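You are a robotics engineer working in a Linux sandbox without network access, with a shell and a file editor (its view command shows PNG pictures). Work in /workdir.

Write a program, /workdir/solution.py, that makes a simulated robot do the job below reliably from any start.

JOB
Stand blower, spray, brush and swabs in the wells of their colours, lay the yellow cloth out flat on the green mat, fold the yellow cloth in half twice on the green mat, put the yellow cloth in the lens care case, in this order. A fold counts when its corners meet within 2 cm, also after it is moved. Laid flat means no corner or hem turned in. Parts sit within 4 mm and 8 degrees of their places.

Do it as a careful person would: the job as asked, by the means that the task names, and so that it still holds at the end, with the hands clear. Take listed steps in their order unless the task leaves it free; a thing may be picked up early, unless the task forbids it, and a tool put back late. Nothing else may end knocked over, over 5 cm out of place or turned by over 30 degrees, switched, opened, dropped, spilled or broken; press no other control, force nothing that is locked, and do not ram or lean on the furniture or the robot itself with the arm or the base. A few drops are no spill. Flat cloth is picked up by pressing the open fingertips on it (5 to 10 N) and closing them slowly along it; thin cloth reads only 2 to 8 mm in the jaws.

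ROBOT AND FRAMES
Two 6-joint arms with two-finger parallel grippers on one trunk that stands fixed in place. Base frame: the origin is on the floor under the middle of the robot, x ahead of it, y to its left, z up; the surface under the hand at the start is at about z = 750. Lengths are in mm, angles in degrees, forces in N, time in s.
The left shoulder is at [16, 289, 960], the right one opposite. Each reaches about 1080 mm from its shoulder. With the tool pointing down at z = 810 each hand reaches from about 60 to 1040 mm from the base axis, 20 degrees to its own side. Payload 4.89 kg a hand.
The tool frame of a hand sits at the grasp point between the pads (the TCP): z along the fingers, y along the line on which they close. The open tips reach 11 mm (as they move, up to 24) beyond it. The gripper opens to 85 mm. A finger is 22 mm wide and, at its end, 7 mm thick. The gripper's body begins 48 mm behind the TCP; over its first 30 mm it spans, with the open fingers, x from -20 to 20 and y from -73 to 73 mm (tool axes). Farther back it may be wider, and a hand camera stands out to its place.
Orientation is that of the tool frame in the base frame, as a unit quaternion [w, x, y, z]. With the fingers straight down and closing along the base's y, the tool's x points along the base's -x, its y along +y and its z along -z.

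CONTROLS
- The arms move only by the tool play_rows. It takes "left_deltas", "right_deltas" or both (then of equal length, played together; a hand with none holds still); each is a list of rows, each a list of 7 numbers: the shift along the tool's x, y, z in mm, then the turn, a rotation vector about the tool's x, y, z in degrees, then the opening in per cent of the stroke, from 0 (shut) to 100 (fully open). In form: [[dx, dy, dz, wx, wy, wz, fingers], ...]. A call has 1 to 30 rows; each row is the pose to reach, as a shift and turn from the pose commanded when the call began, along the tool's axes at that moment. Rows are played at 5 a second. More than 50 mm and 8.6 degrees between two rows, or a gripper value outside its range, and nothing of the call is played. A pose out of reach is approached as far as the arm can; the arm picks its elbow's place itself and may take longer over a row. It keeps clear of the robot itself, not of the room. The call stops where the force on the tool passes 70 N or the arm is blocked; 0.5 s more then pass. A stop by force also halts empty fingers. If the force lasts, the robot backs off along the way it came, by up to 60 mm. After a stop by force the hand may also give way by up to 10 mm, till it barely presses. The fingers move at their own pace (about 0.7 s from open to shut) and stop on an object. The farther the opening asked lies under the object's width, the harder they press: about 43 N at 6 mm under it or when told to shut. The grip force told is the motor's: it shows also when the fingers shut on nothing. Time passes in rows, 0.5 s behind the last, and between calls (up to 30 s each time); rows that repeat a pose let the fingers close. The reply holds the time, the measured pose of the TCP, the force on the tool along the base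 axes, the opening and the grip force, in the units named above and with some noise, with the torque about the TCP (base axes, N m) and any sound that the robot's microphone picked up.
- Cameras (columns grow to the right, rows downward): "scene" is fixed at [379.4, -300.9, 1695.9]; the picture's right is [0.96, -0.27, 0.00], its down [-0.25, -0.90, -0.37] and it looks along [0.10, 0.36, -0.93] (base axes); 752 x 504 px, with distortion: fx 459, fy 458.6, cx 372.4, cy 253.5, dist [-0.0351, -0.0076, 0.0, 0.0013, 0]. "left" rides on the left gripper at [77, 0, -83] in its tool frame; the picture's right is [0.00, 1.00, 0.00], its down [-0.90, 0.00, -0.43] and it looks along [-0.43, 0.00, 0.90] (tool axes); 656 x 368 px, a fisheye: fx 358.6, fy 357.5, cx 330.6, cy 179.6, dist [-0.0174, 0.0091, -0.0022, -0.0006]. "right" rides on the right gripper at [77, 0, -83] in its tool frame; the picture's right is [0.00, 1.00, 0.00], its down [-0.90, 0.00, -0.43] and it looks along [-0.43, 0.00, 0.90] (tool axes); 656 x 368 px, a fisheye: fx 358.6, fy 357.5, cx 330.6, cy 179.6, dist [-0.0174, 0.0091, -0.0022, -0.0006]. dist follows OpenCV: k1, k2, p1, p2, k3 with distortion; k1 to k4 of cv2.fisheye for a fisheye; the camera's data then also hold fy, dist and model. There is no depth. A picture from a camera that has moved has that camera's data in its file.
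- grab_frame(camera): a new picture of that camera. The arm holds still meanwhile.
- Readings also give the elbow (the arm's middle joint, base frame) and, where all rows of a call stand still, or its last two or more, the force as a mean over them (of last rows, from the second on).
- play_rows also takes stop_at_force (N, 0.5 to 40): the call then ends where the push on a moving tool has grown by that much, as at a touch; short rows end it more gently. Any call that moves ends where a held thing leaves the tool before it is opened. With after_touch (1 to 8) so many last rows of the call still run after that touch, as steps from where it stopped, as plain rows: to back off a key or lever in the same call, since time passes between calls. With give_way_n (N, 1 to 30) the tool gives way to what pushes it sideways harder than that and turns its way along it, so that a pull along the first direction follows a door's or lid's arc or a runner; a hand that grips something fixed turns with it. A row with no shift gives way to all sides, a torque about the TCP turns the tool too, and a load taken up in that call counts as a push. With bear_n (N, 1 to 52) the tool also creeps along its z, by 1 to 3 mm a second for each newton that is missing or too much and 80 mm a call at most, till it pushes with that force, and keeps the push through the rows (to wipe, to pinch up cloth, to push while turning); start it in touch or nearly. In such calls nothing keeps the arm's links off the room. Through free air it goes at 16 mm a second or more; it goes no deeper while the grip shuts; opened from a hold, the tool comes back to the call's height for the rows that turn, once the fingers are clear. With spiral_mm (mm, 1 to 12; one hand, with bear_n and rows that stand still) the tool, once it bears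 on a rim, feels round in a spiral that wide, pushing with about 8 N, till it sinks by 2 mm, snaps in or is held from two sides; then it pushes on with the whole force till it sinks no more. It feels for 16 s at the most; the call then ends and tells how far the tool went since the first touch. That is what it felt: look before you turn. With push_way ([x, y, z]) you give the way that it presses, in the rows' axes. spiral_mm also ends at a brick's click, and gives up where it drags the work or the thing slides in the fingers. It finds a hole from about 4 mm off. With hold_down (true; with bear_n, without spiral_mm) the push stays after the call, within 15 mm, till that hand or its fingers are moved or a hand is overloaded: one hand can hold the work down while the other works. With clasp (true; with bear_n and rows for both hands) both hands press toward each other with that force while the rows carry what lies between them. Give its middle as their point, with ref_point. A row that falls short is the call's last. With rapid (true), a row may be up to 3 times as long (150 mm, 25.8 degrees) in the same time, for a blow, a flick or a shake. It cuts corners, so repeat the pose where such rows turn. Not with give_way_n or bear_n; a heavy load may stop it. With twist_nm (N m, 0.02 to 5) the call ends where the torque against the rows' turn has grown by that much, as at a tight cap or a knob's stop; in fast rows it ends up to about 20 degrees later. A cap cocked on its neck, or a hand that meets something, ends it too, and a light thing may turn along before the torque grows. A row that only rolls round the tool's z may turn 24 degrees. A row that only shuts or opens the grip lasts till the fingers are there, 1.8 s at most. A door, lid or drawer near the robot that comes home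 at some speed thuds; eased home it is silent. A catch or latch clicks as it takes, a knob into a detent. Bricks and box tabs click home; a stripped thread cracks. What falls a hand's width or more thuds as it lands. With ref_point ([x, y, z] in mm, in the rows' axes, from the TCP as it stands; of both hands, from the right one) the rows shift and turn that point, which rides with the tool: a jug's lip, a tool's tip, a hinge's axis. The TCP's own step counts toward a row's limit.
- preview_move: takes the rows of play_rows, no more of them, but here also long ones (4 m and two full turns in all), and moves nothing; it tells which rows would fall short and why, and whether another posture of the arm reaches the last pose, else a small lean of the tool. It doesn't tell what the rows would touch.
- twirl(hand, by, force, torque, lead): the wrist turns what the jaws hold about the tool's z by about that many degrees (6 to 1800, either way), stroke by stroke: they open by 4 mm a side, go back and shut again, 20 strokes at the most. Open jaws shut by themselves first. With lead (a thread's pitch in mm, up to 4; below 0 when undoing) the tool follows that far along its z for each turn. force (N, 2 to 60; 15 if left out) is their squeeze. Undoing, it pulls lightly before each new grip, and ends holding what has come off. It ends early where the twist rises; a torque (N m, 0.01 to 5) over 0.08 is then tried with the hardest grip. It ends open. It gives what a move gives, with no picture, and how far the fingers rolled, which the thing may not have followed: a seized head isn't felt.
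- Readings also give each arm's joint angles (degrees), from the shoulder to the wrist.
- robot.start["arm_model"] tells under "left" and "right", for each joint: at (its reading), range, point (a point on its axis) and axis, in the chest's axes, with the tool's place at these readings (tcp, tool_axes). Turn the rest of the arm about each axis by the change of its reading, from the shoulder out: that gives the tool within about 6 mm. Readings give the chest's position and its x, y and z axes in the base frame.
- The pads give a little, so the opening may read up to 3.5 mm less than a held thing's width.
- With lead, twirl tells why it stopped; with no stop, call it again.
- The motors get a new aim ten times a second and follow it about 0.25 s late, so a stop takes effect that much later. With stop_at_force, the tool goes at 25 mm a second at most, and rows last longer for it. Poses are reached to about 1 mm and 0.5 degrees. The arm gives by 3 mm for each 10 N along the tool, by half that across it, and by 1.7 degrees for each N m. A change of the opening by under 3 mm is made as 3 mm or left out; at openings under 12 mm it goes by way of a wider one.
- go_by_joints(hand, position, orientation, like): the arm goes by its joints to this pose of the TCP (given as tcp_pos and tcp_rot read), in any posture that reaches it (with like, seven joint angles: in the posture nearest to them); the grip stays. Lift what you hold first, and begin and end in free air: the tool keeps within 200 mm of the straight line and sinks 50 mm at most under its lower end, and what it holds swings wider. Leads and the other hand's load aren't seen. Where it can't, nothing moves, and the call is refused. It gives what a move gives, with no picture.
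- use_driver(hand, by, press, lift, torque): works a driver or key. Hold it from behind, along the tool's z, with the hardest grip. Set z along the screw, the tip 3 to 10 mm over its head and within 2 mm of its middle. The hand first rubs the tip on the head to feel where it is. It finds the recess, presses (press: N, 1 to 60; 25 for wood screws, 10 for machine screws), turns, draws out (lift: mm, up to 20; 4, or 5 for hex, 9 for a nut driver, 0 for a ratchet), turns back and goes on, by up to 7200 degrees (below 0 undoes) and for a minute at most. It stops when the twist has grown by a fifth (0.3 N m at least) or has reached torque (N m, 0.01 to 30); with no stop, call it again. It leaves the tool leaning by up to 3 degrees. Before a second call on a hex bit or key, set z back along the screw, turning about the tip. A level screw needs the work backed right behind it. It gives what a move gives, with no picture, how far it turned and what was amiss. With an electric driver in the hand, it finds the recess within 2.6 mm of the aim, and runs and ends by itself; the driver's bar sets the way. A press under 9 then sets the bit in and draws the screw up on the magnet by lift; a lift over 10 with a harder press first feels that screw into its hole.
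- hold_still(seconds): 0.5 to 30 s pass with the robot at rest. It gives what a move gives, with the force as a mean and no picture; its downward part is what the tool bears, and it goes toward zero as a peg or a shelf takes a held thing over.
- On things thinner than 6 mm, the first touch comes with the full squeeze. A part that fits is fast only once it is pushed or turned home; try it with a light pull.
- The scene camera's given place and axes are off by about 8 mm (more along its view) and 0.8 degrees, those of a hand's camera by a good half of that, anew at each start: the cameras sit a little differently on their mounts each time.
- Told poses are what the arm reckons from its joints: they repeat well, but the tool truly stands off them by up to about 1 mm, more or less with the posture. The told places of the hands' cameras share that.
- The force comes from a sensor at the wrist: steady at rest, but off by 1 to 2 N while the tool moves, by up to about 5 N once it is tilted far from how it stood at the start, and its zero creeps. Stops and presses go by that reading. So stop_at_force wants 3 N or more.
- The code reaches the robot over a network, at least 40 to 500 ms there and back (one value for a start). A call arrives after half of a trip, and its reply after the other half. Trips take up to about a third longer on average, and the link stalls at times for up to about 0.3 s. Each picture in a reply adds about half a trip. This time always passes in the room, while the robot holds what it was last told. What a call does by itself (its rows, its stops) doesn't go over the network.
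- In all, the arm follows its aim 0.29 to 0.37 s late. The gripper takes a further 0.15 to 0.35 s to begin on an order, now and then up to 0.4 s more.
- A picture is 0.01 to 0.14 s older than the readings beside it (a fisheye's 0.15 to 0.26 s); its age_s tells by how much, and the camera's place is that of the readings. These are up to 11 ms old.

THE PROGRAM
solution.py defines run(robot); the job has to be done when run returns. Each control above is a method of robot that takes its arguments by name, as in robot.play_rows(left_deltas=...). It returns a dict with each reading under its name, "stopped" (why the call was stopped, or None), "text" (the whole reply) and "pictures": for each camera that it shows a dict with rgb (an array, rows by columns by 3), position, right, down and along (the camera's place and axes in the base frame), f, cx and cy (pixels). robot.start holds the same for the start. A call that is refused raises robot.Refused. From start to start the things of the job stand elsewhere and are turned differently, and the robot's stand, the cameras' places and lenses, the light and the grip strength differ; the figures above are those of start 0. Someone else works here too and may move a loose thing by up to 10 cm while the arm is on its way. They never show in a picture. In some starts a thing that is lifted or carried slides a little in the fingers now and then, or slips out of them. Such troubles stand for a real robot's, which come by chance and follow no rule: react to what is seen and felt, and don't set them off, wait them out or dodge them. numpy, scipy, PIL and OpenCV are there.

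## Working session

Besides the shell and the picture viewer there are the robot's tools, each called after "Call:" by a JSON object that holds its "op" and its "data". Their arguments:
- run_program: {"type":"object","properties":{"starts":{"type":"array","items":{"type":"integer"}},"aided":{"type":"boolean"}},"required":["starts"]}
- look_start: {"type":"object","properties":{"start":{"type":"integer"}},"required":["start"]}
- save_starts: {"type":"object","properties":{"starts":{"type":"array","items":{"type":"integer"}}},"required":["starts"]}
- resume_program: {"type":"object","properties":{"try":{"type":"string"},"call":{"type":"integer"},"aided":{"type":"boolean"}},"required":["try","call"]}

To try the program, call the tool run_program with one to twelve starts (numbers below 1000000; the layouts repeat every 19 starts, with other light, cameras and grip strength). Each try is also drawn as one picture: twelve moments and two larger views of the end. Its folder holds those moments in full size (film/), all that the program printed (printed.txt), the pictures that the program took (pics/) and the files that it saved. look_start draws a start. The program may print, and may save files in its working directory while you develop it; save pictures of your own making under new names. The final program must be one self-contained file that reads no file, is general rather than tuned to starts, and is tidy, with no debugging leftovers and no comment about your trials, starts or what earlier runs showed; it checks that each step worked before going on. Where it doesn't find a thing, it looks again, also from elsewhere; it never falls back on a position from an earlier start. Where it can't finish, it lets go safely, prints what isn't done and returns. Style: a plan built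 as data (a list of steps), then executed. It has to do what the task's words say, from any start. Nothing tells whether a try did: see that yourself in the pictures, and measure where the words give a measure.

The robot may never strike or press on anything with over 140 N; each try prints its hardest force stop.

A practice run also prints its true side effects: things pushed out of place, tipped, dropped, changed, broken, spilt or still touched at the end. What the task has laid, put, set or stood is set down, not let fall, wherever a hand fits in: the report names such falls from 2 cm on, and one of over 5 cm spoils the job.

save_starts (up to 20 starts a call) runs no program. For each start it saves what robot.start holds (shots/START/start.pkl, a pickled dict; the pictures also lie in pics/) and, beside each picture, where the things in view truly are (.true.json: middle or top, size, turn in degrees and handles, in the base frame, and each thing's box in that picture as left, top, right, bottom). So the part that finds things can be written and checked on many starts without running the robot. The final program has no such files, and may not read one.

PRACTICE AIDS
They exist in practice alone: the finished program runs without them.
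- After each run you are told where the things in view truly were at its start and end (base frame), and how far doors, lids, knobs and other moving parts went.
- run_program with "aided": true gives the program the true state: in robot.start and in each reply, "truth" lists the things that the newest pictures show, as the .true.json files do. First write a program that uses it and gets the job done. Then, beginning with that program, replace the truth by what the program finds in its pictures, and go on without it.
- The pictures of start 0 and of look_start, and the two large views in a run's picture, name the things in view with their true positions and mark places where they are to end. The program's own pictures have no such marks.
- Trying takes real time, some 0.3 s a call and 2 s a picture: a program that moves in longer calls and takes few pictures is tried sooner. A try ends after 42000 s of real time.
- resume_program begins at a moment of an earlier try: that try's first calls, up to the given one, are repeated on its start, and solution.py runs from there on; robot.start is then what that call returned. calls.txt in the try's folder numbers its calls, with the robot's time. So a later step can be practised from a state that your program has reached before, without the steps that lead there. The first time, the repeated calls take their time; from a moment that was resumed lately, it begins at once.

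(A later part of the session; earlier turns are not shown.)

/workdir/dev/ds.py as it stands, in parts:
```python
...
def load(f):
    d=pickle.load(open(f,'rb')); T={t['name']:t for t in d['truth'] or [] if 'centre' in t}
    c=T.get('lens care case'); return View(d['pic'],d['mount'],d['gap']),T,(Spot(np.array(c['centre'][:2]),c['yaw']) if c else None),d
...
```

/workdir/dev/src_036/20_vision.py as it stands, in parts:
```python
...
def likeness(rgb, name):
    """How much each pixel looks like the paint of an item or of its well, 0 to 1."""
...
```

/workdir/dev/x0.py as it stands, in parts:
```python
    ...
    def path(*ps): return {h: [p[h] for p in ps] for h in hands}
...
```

```bash
cd /workdir/runs; grep -vE "move None|view " 024_start155/log.txt | sed 's/array//g; s/  */ /g; s/\.0\b//g' | cut -c1-170 | sed -n 50,95p; python3 ../dev/it.py 024 155 80 220 | cut -c1-170; sed -n '/^def stands_at/,/^def paint_places/p' ../dev/src/20_vision.py; python3 ../dev/mont.py 3 656 024_start159/v021*.pkl 024_start159/v034*.pkl 024_start155/v021*.pkl
```

```text
[92 194.2|898] rooms -2.65 39.25
[101 211.3|963] fits [(1.05, 0.85, ([705., 157., 763.]), ([0.99, 0.1 , 0.07])), (1.06, 0.85, ([705., 157., 763.]), ([0.99, 0.09, 0.07])), (0.85, 0.83, ([751., 162., 767.]
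[101 211.3|963] SIGHT Sight(foot=([704.54, 157.5 , 762.93]), axis=([0.99, 0.09, 0.07])) 85.87
[102 213.7|971] rooms -2.54 37.93
[111 231.4|1036] fits [(1.05, 0.85, ([704., 158., 763.]), ([0.99, 0.09, 0.07])), (1.05, 0.85, ([705., 158., 764.]), ([0.99, 0.09, 0.05])), (0.85, 0.83, ([751., 162., 768.
[111 231.4|1036] SIGHT Sight(foot=([704.45, 157.54, 763.18]), axis=([0.99, 0.09, 0.07])) 86.23
[112 234.5|1045] rooms -2.63 38.12
[121 251.6|1090] fits [(1.04, 0.84, ([705., 157., 764.]), ([0.99, 0.09, 0.05])), (1.04, 0.84, ([705., 157., 764.]), ([0.99, 0.09, 0.06])), (0.85, 0.83, ([751., 161., 768.
[121 251.6|1090] SIGHT Sight(foot=([704.85, 157.28, 764.49]), axis=([0.99, 0.09, 0.05])) 86.86
[122 254.1|1096] rooms -2.9 38.2
[133 276.4|1150] case [793.56 278.95 92.43] 2.55 0.73
[138 286|1175] fits [(1.05, 0.86, ([704., 157., 764.]), ([0.99, 0.09, 0.09])), (1.06, 0.86, ([704., 157., 764.]), ([0.99, 0.1 , 0.06])), (0.86, 0.83, ([751., 162., 769.])
[138 286|1175] SIGHT Sight(foot=([704.31, 157.1 , 764.06]), axis=([0.99, 0.1 , 0.06])) 86.42
[139 288.6|1181] rooms -2.12 38.12
[148 305.8|1233] fits [(1.03, 0.85, ([704., 157., 764.]), ([0.99, 0.1 , 0.09])), (1.03, 0.85, ([704., 157., 764.]), ([0.99, 0.1 , 0.08])), (0.85, 0.83, ([751., 162., 769.
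[148 305.8|1233] SIGHT Sight(foot=([704.27, 157.1 , 763.91]), axis=([0.99, 0.1 , 0.08])) 85.62
[149 309|1241] rooms -2.17 38.3
[158 326.2|1292] fits [(1.04, 0.84, ([704., 158., 765.]), ([0.99, 0.09, 0.05])), (1.04, 0.84, ([705., 157., 765.]), ([1. , 0.09, 0.03])), (0.85, 0.82, ([751., 162., 768.]
[158 326.2|1292] SIGHT Sight(foot=([704.47, 157.58, 764.91]), axis=([0.99, 0.09, 0.05])) 87.25
[159 328.7|1299] rooms -2.59 38.2
[168 345.8|1357] fits [(1.05, 0.86, ([705., 157., 763.]), ([0.99, 0.1 , 0.07])), (1.05, 0.86, ([705., 157., 763.]), ([0.99, 0.1 , 0.06])), (0.86, 0.83, ([751., 162., 768.
[168 345.8|1357] SIGHT Sight(foot=([704.75, 157.23, 763.21]), axis=([0.99, 0.1 , 0.06])) 86.28
[169 348.3|1365] rooms -2.53 38.14
[174 359.1|1403] TROUBLE the brush does not stand in its well Traceback (most recent call last):
 File "solution.py", line 2369, in g
 f(b)
 ~^^^
 File "solution.py", line 1322, in stand_item
 raise Trouble(f'the {item.name} does not stand in its well')
<run_path>.Trouble: the brush does not stand in its well

[180 367.8|1433] DONE stand the brush in its well
[180 367.8|1433] STATE 3
[183 374.8|1461] item swabs [ 646.97 -421.35] 0.95
[183 374.8|1461] stands swabs 1.3 [1. 0.41] 0.95
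[185 376.6|1469] item swabs [ 645.94 -421.65] 0.9
[185 376.6|1469] stands swabs 0.81 [1.18 0.33] 0.96
[190 390.3|1535] move stopped in row 12 (right hand): the force on the tool changed by as much as was asked; the commanded pose now lies on the row's line, as far along a
[195 401.7|1580] item swabs [645.18 -1.02] 0.93
[195 401.7|1580] stands swabs 1.09 [ 0.51 -0.43] 0.94
[197 403.5|1588] item swabs [643.74 -2.07] 0.94
[197 403.5|1588] stands swabs 0.42 [ 0.15 -0.05] 0.96
[201 411.1|1619] move stopped in row 8 (left hand): the held thing left the tool; the commanded pose is now the measured one {} ('left', ([679.9, 131.9, 898.6]), ([0.3, 0
[201 411.1|1619] MISHAP stopped in row 8 (left hand): the held thing left the tool; the commanded pose is now the measured one
[213 430.2|1689] case [793.46 278.81 92.35] 2.53 0.73
[218 440.1|1723] fits [(0.78, 0.76, ([672., 64., 747.]), ([0.04, 0.03, 1. ])), (0.68, 0.63, ([668., 70., 772.]), ([ 0.27, -0.21, -0.94])), (0.77, 0.75, ([673., 66., 755.]
84 l [650, 340, 1068] y0 w85.3 case [794.0, 278.0] 92 | lens d[99, -181, -304] t89 z[747.0, 780.0]
86 r [650, -220, 1067] y-0 w85.3 case [794.0, 278.0] 92 | lens d[99, 380, -304] t89 z[747.0, 780.0]
89 l [730, 73, 916] y0 w85.3 case [794.0, 278.0] 92 | lens d[18, 86, -153] t89 z[747.0, 780.0]
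91 l [730, 224, 917] y0 w85.3 case [794.0, 278.0] 92 | lens d[19, -65, -154] t89 z[747.0, 780.0]
99 l [744, 59, 918] y-0 w84.8 case [794.0, 278.0] 92 | lens d[5, 101, -155] t89 z[747.0, 780.0]
101 l [743, 210, 918] y0 w84.8 case [794.0, 278.0] 92 | lens d[6, -50, -154] t89 z[747.0, 780.0]
109 l [744, 61, 918] y0 w85.3 case [794.0, 278.0] 92 | lens d[5, 99, -154] t89 z[747.0, 780.0]
111 l [744, 210, 917] y0 w85.3 case [794.0, 278.0] 92 | lens d[5, -50, -154] t89 z[747.0, 780.0]
119 l [744, 60, 917] y0 w85.3 case [794.0, 278.0] 92 | lens d[5, 100, -154] t89 z[747.0, 780.0]
121 l [744, 211, 918] y-0 w85.3 case [794.0, 278.0] 92 | lens d[5, -51, -155] t89 z[747.0, 780.0]
131 l [648, 340, 1068] y0 w85.3 case [794.0, 278.0] 92 | lens d[100, -180, -304] t89 z[747.0, 780.0]
133 r [651, -220, 1067] y0 w85.3 case [794.0, 278.0] 92 | lens d[98, 380, -304] t89 z[747.0, 780.0]
136 l [732, 76, 916] y0 w85.3 case [794.0, 278.0] 92 | lens d[18, 84, -154] t89 z[747.0, 780.0]
138 l [731, 225, 917] y0 w85.3 case [794.0, 278.0] 92 | lens d[18, -65, -154] t89 z[747.0, 780.0]
146 l [743, 61, 918] y-0 w85.3 case [794.0, 278.0] 92 | lens d[6, 99, -155] t89 z[747.0, 780.0]
148 l [743, 211, 918] y0 w85.3 case [794.0, 278.0] 92 | lens d[6, -51, -154] t89 z[747.0, 780.0]
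156 l [744, 60, 918] y-0 w85.3 case [794.0, 278.0] 92 | lens d[5, 100, -155] t89 z[747.0, 780.0]
158 l [743, 211, 917] y0 w85.3 case [794.0, 278.0] 92 | lens d[6, -51, -154] t89 z[747.0, 780.0]
166 l [743, 61, 918] y-0 w85.3 case [794.0, 278.0] 92 | lens d[6, 99, -155] t89 z[747.0, 780.0]
168 l [743, 211, 916] y0 w85.3 case [794.0, 278.0] 92 | lens d[6, -51, -153] t89 z[747.0, 780.0]
183 r [645, -422, 904] y-3 w51.6 case [794.0, 278.0] 92 | lens d[104, 582, -142] t89 z[747.0, 780.0] | swab d[1, 0, -118] t0 z[750.0, 824.0]
185 r [646, -422, 852] y-3 w51.6 case [794.0, 278.0] 92 | lens d[103, 582, -89] t89 z[747.0, 780.0] | swab d[0, 0, -65] t0 z[750.0, 824.0]
195 l [641, -2, 907] y-85 w52.1 case [794.0, 278.0] 92 | lens d[108, 162, -144] t89 z[747.0, 780.0] | swab d[3, 2, -118] t0 z[752.0, 826.0]
197 l [645, -1, 853] y-85 w52.1 case [794.0, 278.0] 92 | lens d[104, 161, -90] t89 z[747.0, 780.0] | swab d[-1, 1, -64] t0 z[752.0, 826.0]
211 l [650, 340, 1066] y0 w85.3 case [794.0, 278.0] 92 | lens d[99, -180, -304] t89 z[747.0, 780.0]
213 r [650, -220, 1067] y0 w83.2 case [794.0, 278.0] 92 | lens d[99, 380, -304] t89 z[747.0, 780.0]
216 l [678, -14, 917] y0 w85.3 case [794.0, 278.0] 92 | lens d[71, 174, -154] t89 z[747.0, 780.0]
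218 l [680, 135, 918] y-0 w85.3 case [794.0, 278.0] 92 | lens d[69, 25, -154] t89 z[747.0, 780.0]
220 l [673, 64, 905] y-89 w52.4 case [794.0, 278.0] 92 | lens d[76, 96, -142] t89 z[747.0, 780.0] | swab d[-2, 1, -116] t0 z[752.0, 826.0]
def stands_at(view, item, foot, case, tilt):
    """Whether a view shows an item on a place, upright within an angle."""
    seated = foot[2] == CASE_FLOOR_Z
    patch = Patch(view, item, foot + 38 * UP, case, seated)

    def sight(x):
        return Sight(foot + at(x[2:], 0), swung(UP, x[:2]))

    best, share = climb(lambda x: patch.overlap(sight(x)) - 0.004 * norm(x[2:]) ** 2, np.zeros(4), [4, 4, 1, 1])
    note('stands', item.name, norm(best[:2]), best[2:], share)
    return share > (0.65 if seated else 0.5) and norm(best[:2]) < tilt


def slid_by(view, item, foot, case):
    """How far a held item has slid down from where its foot should be; None if it is far down or askew."""
    patch = Patch(view, item, foot + 30 * UP, case)
    overlap, slide = max((patch.overlap(Sight(foot - slide * UP, UP)), slide) for slide in range(-3, 20))
    note('slid', item.name, slide, overlap)
    return slide if overlap > (0.6 if item.colour == 'orange' else 0.8) and slide < 9 else None


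# ---------------------------------------------------------------- the cloth

CLOTH_SIDE = 246.0
SPACING = 2.0       # between the points of an outline

# inward: heading of the bisector into the cloth; rise: how far two views of it differ, nil where it lies flat.
Corner = namedtuple('Corner', 'tip inward angle rise index')
# outline: anticlockwise from above; middle, size, angle: the smallest rectangle round it.
Cloth = namedtuple('Cloth', 'outline corners area middle size angle')


def cross(a, b):
    return a[..., 0] * b[..., 1] - a[..., 1] * b[..., 0]


def area_of(outline):
    return cross(outline, np.roll(outline, -1, axis=0)).sum() / 2


def line_through(points):
    """A point and the direction of the best line through points."""
    middle = points.mean(axis=0)
    way = np.linalg.svd(points - middle, full_matrices=False)[2][0]
    return middle, way * np.sign(way @ (points[-1] - points[0]))


def meeting(a, b):
    return a[0] + a[1] * cross(b[0] - a[0], b[1]) / cross(a[1], b[1])


def yellow_patch(plan):
    yellow = ndimage.binary_opening(is_colour(cv2.GaussianBlur(plan.rgb, (0, 0), 0.8), 'yellow'), np.ones((3, 3)))
    return ndimage.binary_fill_holes(largest_patch(yellow & plan.seen))


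def outline_of(plan, patch):
    contours, _ = cv2.findContours(patch.astype(np.uint8), cv2.RETR_EXTERNAL, cv2.CHAIN_APPROX_NONE)
    points = ndimage.gaussian_filter1d(plan.place(contours[0][:, 0]), 1.5, axis=0, mode='wrap')
    points = points if area_of(points) > 0 else points[::-1]
    points = np.vstack([points, points[:1]])
    along = np.concatenate([[0], np.cumsum(norm(np.diff(points, axis=0)))])
    return np.column_stack([np.interp(np.arange(0, along[-1], SPACING), along, c) for c in points.T])


def corners_of(outline, rises):
    """The pointed places of an outline."""
    before, after = outline - np.roll(outline, 9, axis=0), np.roll(outline, -9, axis=0) - outline
    turns = np.degrees(np.arctan2(cross(before, after), (before * after).sum(axis=1)))
    rises = ndimage.uniform_filter1d(rises, 31, mode='wrap')
    corners = []
    for index in np.flatnonzero((turns > 35) & (turns == ndimage.maximum_filter1d(turns, 15, mode='wrap'))):
        one, two = (line_through(outline.take(index + way * np.arange(2, 17), axis=0, mode='wrap')) for way in (1, -1))
        angle = wrap(heading(two[1]) - heading(one[1]), 180)
        if 20 < angle < 150:
            tip = meeting(one, two)
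            tip = tip if norm(tip - outline[index]) < 5 else outline[index]
            corners.append(Corner(tip, heading(one[1]) + angle / 2, angle, rises[index], index))
    return corners


def find_cloth(views, near, level=MAT_Z, whole=True, half=300):
    """The cloth as far as the views agree on it; with `whole`, None unless each shows all of it."""
    plans = [Plan(view, near, half, level + 2) for view in views]
    patches = [yellow_patch(plan) for plan in plans]
    if whole and any((patch & ~ndimage.binary_erosion(plan.seen, iterations=3)).any() for plan, patch in zip(plans, patches)):
        return None
    common = largest_patch(np.all(patches, axis=0))
    if common.sum() < 3000:
        return None
    outline = outline_of(plans[0], common)
    rises = plans[0].read(ndimage.distance_transform_edt(np.any(patches, axis=0)), outline) - 1
    middle, size, angle = cv2.minAreaRect(outline.astype(np.float32))
    size = size[::-1] if abs(wrap(angle, 0, 180)) > 45 else size
    return Cloth(outline, corners_of(outline, rises), common.sum(), np.array(middle), np.array(size), wrap(angle, 0, 90))


def corner_near(cloth, xy, within):
    corners = [c for c in (cloth.corners if cloth else []) if norm(c.tip - xy) < within]
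    return min(corners, key=lambda c: norm(c.tip - xy), default=None)


def is_flat(cloth, allowance):
    """Four square corners, a full side apart, round the full area: no corner or hem is turned in."""
    tips = np.array([c.tip for c in cloth.corners if abs(c.angle - 90) < 13 + allowance]).reshape(-1, 2)
    return (len(tips) == 4 and np.abs(norm(tips - np.roll(tips, 1, axis=0)) - CLOTH_SIDE).max() < 7 + allowance
            and cloth.area > CLOTH_SIDE * (CLOTH_SIDE - 4 - allowance))
```

View /tmp/m.jpg

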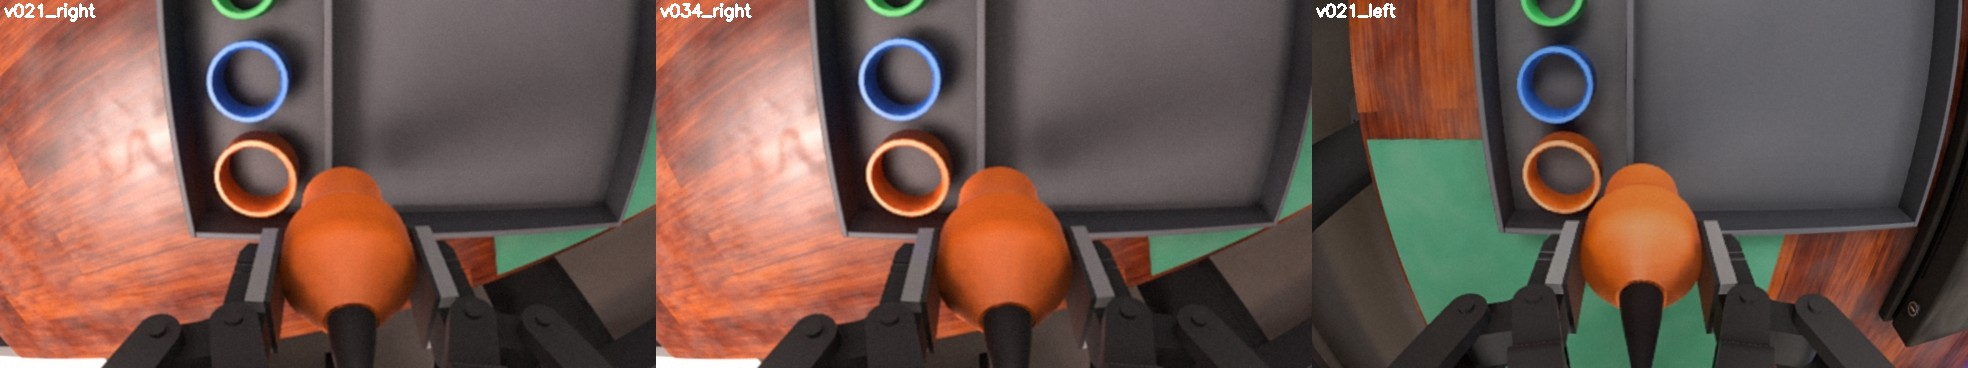

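```bash
cd /workdir/runs; sed -n '/^\[92 /,/^\[99 /p' 024_start155/log.txt | sed 's/array//g; s/  */ /g' | cut -c1-200; sed -n '/^Item = \|^ITEMS/,/^def item_height/p;/^class Patch/,/^def /p' ../dev/src/20_vision.py; cat > /tmp/or.py <<'EOF'
import sys; sys.path.insert(0,'/workdir/dev')
from lib import *
ims=[]
for f in ['024_start159/v021_right','024_start159/v016_right','024_start155/v021_left']:
    d=pickle.load(open('/workdir/runs/'+f+'.pkl','rb')); rgb=d['pic']['rgb']; l=likeness(rgb,'orange')
    ims.append(np.vstack([rgb[...,::-1],np.dstack([l*255]*3).astype(np.uint8)]))
    print(rgb[250,350],rgb[200,345],rgb[280,320],rgb[150,100],rgb[300,50],rgb[30,30])
d=pickle.load(open('/workdir/runs/024_start155/v091_left.pkl','rb')); e=pickle.load(open('/workdir/runs/024_start155/v089_left.pkl','rb'))
ims.append(np.vstack([d['pic']['rgb'][...,::-1],e['pic']['rgb'][...,::-1]]))
cv2.imwrite('/tmp/m.jpg',cv2.resize(np.hstack(ims),None,fx=.75,fy=.75))
EOF
cd ../dev; ./mk.sh; python3 /tmp/or.py
```

```text
[92 194.2|898] move None {} ('left', ([731.7, 157.5, 822.3]), ([ 0.3, -0.4, 1.4]), 42.1)
[92 194.2|898] rooms -2.65 39.25
[93 197.7|910] move None {} ('left', ([739.7, 157.9, 846.6]), ([-0.4, 0.2, -0.2]), 14.0)
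[94 199.0|914] move None {} ('left', ([739.8, 157.7, 808.3]), ([0. , 0.2, 0.8]), 14.0)
[95 200.8|921] move None {'bear_n': 3} ('left', ([740.1, 157.9, 802.3]), ([0. , 0. , 0.8]), 14.0)
[96 203.7|930] move None {'bear_n': 3} ('left', ([743.4, 116.1, 794. ]), ([0.5, 0.4, 0.6]), 14.0)
[97 205.0|935] move None {} ('left', ([744.1, 115.5, 854.4]), ([0.6, 1. , 0.1]), 14.0)
[98 208.9|950] move None {} ('left', ([744.1, 59.3, 918.2]), ([0.5, 0.6, 1. ]), 84.8)
[99 208.9|953] view left
Item = namedtuple('Item', 'name colour parts width grip_height well well_radius')
ITEMS = (
    Item('blower', 'orange', [('orange', [(0, 17), (20, 17), (32, 22), (52, 22), (68, 8)]),
                              ('dark', [(68, 6.5), (98, 2)])], 44, 56, (-68, 98.3), 20),
    Item('spray', 'blue', [('blue', [(0, 15), (58, 15)]),
                           ('plain', [(58, 9), (68, 9), (68.1, 6.5), (83, 6.5)])], 30, 53, (-18, 98.3), 18),
    Item('brush', 'green', [('green', [(0, 11), (48, 11)]), (None, [(48, 8.5), (60, 8.5)]),
                            ('plain', [(60, 8), (78, 11.5), (88, 6)])], 22, 50, (27, 98.3), 14),
    Item('swabs', 'purple', [('purple', [(0, 13), (62, 13)]),
                             ('plain', [(62, 14), (74, 14)])], 28, 58, (71, 98.3), 16),
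)
CIRCLE = np.array([unit(a) for a in range(0, 360, 6)])


def item_height(item):
class Patch:
    """The patch of an item's colour that a view shows round a point, to compare with drawings of the item."""

    def __init__(self, view, item, point, case, seated=False):
        self.view = view
        self.well = well_mask(view, item, case, 1.0) & seated
        paint, self.telling = paint_of(view, item, case, seated)
        labels = ndimage.label(ndimage.binary_opening(paint > 0.4, np.ones((3, 3))))[0]
        uv = view.project(point + grid((24, 4), (24, 4), (0, 1))).round().astype(int)
        met = np.unique(ndimage.map_coordinates(labels, uv.T[::-1], order=0))
        self.paint = paint * ndimage.binary_dilation(np.isin(labels, met[met > 0]), iterations=2)
        self.area = self.paint.sum()
        knots = np.array([(*knot, number) for number, (_, profile) in enumerate(item.parts, 1) for knot in profile])
        self.heights, self.radii, self.numbers = knots.T
        self.pieces = np.flatnonzero(np.diff(self.numbers) == 0)

    def drawing(self, sight):
        """A window of the picture, and the number of the part that each of its pixels would show."""
        middles = sight.foot + self.heights[:, None] * sight.axis
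        uv = self.view.project(middles[:, None] + self.radii[:, None, None] * (CIRCLE[::3] @ np.linalg.svd(sight.axis[None])[2][1:]))
        low, high = (np.int32(np.clip(edge, 0, self.paint.shape[::-1])) for edge in (uv.min(axis=(0, 1)) - 8, uv.max(axis=(0, 1)) + 8))
        parts = np.zeros(np.maximum(high - low, 0)[::-1], np.uint8)
        for k in self.pieces[::1 if (self.view.eye - middles[1]) @ sight.axis > 0 else -1] if parts.size else []:
            cv2.fillConvexPoly(parts, hull(uv[k:k + 2] - low), int(self.numbers[k]), shift=3)
        return np.s_[low[1]:high[1], low[0]:high[0]], parts

    def overlap(self, sight):
        """The share that the patch and the drawn body have in common."""
        window, parts = self.drawing(sight)
        body = ((parts == 1) | (parts == 0) & self.well[window]) & (self.telling[window] > 0)
        common = self.paint[window][body].sum()
        return common / max(body.sum() + (self.paint[window].sum() * 3 + self.area) / 4 - common, 1)

    def head_contrast(self, sight):
        """How much the place of the drawn head differs from what is round it, 0 to 1."""
        window, parts = self.drawing(sight)
        head = (parts > 1) & (self.telling[window] > 0)
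        beside = ndimage.binary_dilation(head, iterations=6) & ~ndimage.binary_dilation(parts > 0, iterations=2)
        if head.sum() < 10 or beside.sum() < 10:
            return 0.0
        logs = np.log(self.view.rgb[window] + 20.0)
        return np.minimum(norm(logs[head][:, None] - logs[beside][::4]).min(axis=1) * 3, 1).mean()

    def pixels(self):
        return np.argwhere(self.paint > 0.5)[:, ::-1]


def fit_item(views, item, near, case):
[226 111  61] [205  89  32] [213 101  52] [249 187 173] [227 113  73] [203 112  84]
[147  78  61] [40 23 19] [ 85 143 107] [135  75  64] [117 182 144] [124  60  55]
[209 122  68] [209 116  50] [171  89  49] [ 96 152 121] [73 61 52] [58 52 46]
```

View /tmp/m.jpg

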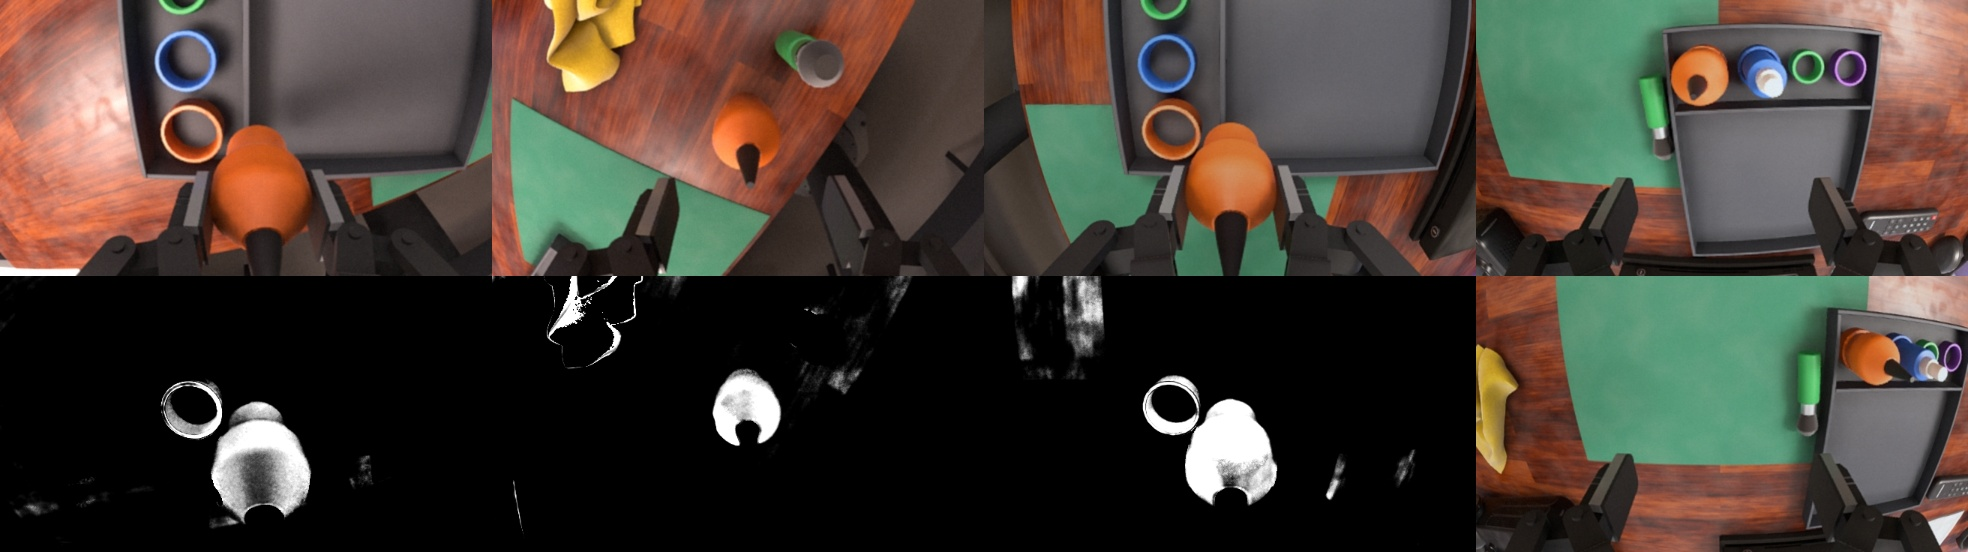

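```bash
cd /workdir; wc -l dev/src/*.py dev/devhooks.py dev/mock.py; cat dev/mk.sh; cat dev/devhooks.py; cat dev/src/90_main.py
```

```text
   219 dev/src/10_camera.py
   541 dev/src/20_vision.py
   182 dev/src/30_motion.py
   610 dev/src/40_items.py
   655 dev/src/50_cloth.py
    56 dev/src/90_main.py
    70 dev/devhooks.py
    57 dev/mock.py
  2390 total
#!/bin/bash
cd /workdir/dev; cat src/*.py devhooks.py > lib.py
if [ $# -gt 0 ]; then cat lib.py "$@" > ../solution.py; fi


# ---- dev hooks
import os, pickle, time, traceback
np.set_printoptions(precision=2, suppress=True, linewidth=250, legacy='1.25')
T0 = time.time()
DEV = {'calls': 0, 't': 0, 'log': None, 'truth': None}
def note(*a):
    if DEV['log']: print(f"[{DEV['calls']} {DEV['t']:.1f}|{time.time()-T0:.0f}]", *[round(float(x), 2) if isinstance(x, (float, np.floating)) else x for x in a], file=DEV['log'], flush=True)
class Spy:
    def __init__(s, r): s.r = r; s.start = r.start; s.Refused = r.Refused; DEV['log'] = open('log.txt', 'w'); DEV['truth'] = r.start.get('truth')
    def __getattr__(s, n):
        def f(**k):
            rep = getattr(s.r, n)(**k); DEV['calls'] += 1; DEV['t'] = rep.get('time_s', DEV['t'])
            if 'truth' in rep: DEV['truth'] = rep['truth']
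            return rep
        return f
_view = Rig.view
def _spyview(s, camera):
    v = _view(s, camera); note('view', camera)
    pickle.dump({'pic': dict(v.picture), 'mount': s.mounts.get(camera), 'gap': s.width(camera) if camera in HANDS else 85., 'aim': {h: tuple(s.aim[h]) for h in HANDS}, 'truth': DEV['truth']}, open(f"v{DEV['calls']:03d}_{camera}.pkl", 'wb'))
    return v
Rig.view = _spyview
def truth(name, top=False):
    for t in DEV['truth'] or []:
        if t['name'] == name and ('top' in t) == top: return t
def ct(tag=''):
    t = truth('yellow cloth')
    if t is None: return None
    oc = np.array(t['own_corners']); note('TRUE', tag, oc.astype(int).tolist(), 'open', t['lies_open'], 'top', t['top_z'], 'sides', norm(oc - np.roll(oc, -1, 0)).round().tolist()); return oc
def save_state(b, tag):
    d = {k: v for k, v in b.__dict__.items() if k != 'rig'}
    d = {k: (('Spot', tuple(v)) if isinstance(v, Spot) else ('Cloth', tuple(v._replace(corners=[tuple(c) for c in v.corners]))) if isinstance(v, Cloth) else [i.name for i in v] if k == 'stood' else v) for k, v in d.items()}
    pickle.dump({'bench': d, 'mounts': b.rig.mounts, 'aim': {h: tuple(b.rig.aim[h]) for h in HANDS}, 'shoulder': b.rig.shoulder, 'readings': {k: v for k, v in b.rig.readings.items() if k != 'pictures'}}, open(f"state_{tag}.pkl", 'wb')); note('STATE', tag)
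def load_state(robot, path):
    d = pickle.load(open(path, 'rb')); r = robot.start
    robot.start = {**d['readings'], **r}
    b = Bench(robot)
    for k, v in d['bench'].items():
        setattr(b, k, Spot(*v[1]) if isinstance(v, tuple) and str(v[0]) == 'Spot' else Cloth(*v[1])._replace(corners=[Corner(*c) for c in v[1][1]]) if isinstance(v, tuple) and str(v[0]) == 'Cloth' else [i for i in ITEMS if i.name in v] if k == 'stood' else v)
    b.rig.mounts = d['mounts']; b.rig.aim = {h: Pose(*d['aim'][h]) for h in HANDS}
    return b
START = int(os.getcwd().split('start')[-1].split('_')[0]) if 'start' in os.getcwd() else -1
def note_cloth(c):
    oc = ct('seen')
    note('outline', 'area', c.area / CLOTH_SIDE**2, c.middle, c.size, c.angle, [(k.tip.astype(int).tolist(), int(k.angle), round(float(k.rise), 1), -1 if oc is None else int(norm(oc[:, :2] - k.tip).min())) for k in c.corners])
def spy(rig, h):
    aim = rig.aim[h]; rig.view(h); rig.aim[h] = aim
V = dict(tol1=[13, 14], tol2=22, roll=0, flip=3, peer=False)
def peek(b, tag):
    b.rig.view('scene'); return ct(tag)
def gaps(oc):
    if oc is None: return None
    return [int(round(norm(oc[i] - oc[j]))) for i, j in itertools.combinations(range(4), 2)]
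def inspect(b, spots, tag, level=MAT_Z):
    """spots: hand -> (xy, yaw)"""
    rig = b.rig
    for h in HANDS:
        if h not in spots: b.park(h)
    for back, height in ((110, 150), (45, 170)):
        rig.move({h: rig.over(h, camera_over(xy, level + height, yaw, back), 850) for h, (xy, yaw) in spots.items()}, hold=2)
        for h in spots: rig.view(h); note('INSPECT', tag, h, xy_list(spots[h][0]))
def xy_list(p): return [round(float(x), 1) for x in p]

def peer(b, level=MAT_Z):
    if not V['peer']: return
    rig = b.rig; xy = b.own_corners[0]; b.park('left')
    for yaw in (0, 90):
        pose = camera_over(xy, level + 135, yaw, 125)
        if rig.reaches('right', pose): rig.go('right', *rig.over('right', pose, 830), hold=2); rig.view('right'); note('PEER', xy_list(xy), yaw)


# ---------------------------------------------------------------- the plan

# again: the step to go back to when this one finds the cloth out of shape.
Step = namedtuple('Step', 'name action again', defaults=[None])
MAKE_ROOM = 'make room on the mat'
PLAN = [
    Step('look over the table', survey),
    *[Step(f'stand the {item.name} in its well', functools.partial(stand_item, item=item)) for item in ITEMS],
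    Step(MAKE_ROOM, make_room),
    Step('check the items before the cloth', check_items),
    Step('lay the cloth out flat', lay_flat, MAKE_ROOM),
    Step('fold the cloth in half', fold_once, MAKE_ROOM),
    Step('fold the cloth in half again', fold_again, MAKE_ROOM),
    Step('put the cloth in the case', pack, MAKE_ROOM),
    Step('put the case back in its place', case_back),
    Step('check the items', check_items),
    Step('check the cloth', check_packed, MAKE_ROOM),
]
SETBACKS = 4


def execute(bench, plan):
    """Does the steps in their order and tells the names of those that are not done."""
    names = [step.name for step in plan]
    index, setbacks = 0, 0
    while index < len(plan):
        step = plan[index]
        try:
            step.action(bench)
            note('DONE', step.name); save_state(bench, str(index))
            index += 1
        except (Spoiled, Slipped, Blocked) as mishap:
            note('SETBACK', step.name, repr(mishap), traceback.format_exc()[-400:])
            if not isinstance(mishap, Spoiled):
                give_up_hold(bench)
            setbacks += 1
            if setbacks > SETBACKS:
                break
            index = names.index(step.again or step.name)
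        except (Trouble, bench.rig.robot.Refused) as trouble:
            print(f'Cannot {step.name}: {trouble}')
            break
    return names[index:]


def run(robot):
    bench = Bench(robot)
    undone = execute(bench, PLAN)
    with contextlib.suppress(Trouble, Slipped, Blocked, robot.Refused):
        if undone:
            give_up_hold(bench)
            case_back(bench)
        bench.park(*HANDS)
    print('Not done: ' + '; '.join(undone) if undone else 'The job is done.')
```

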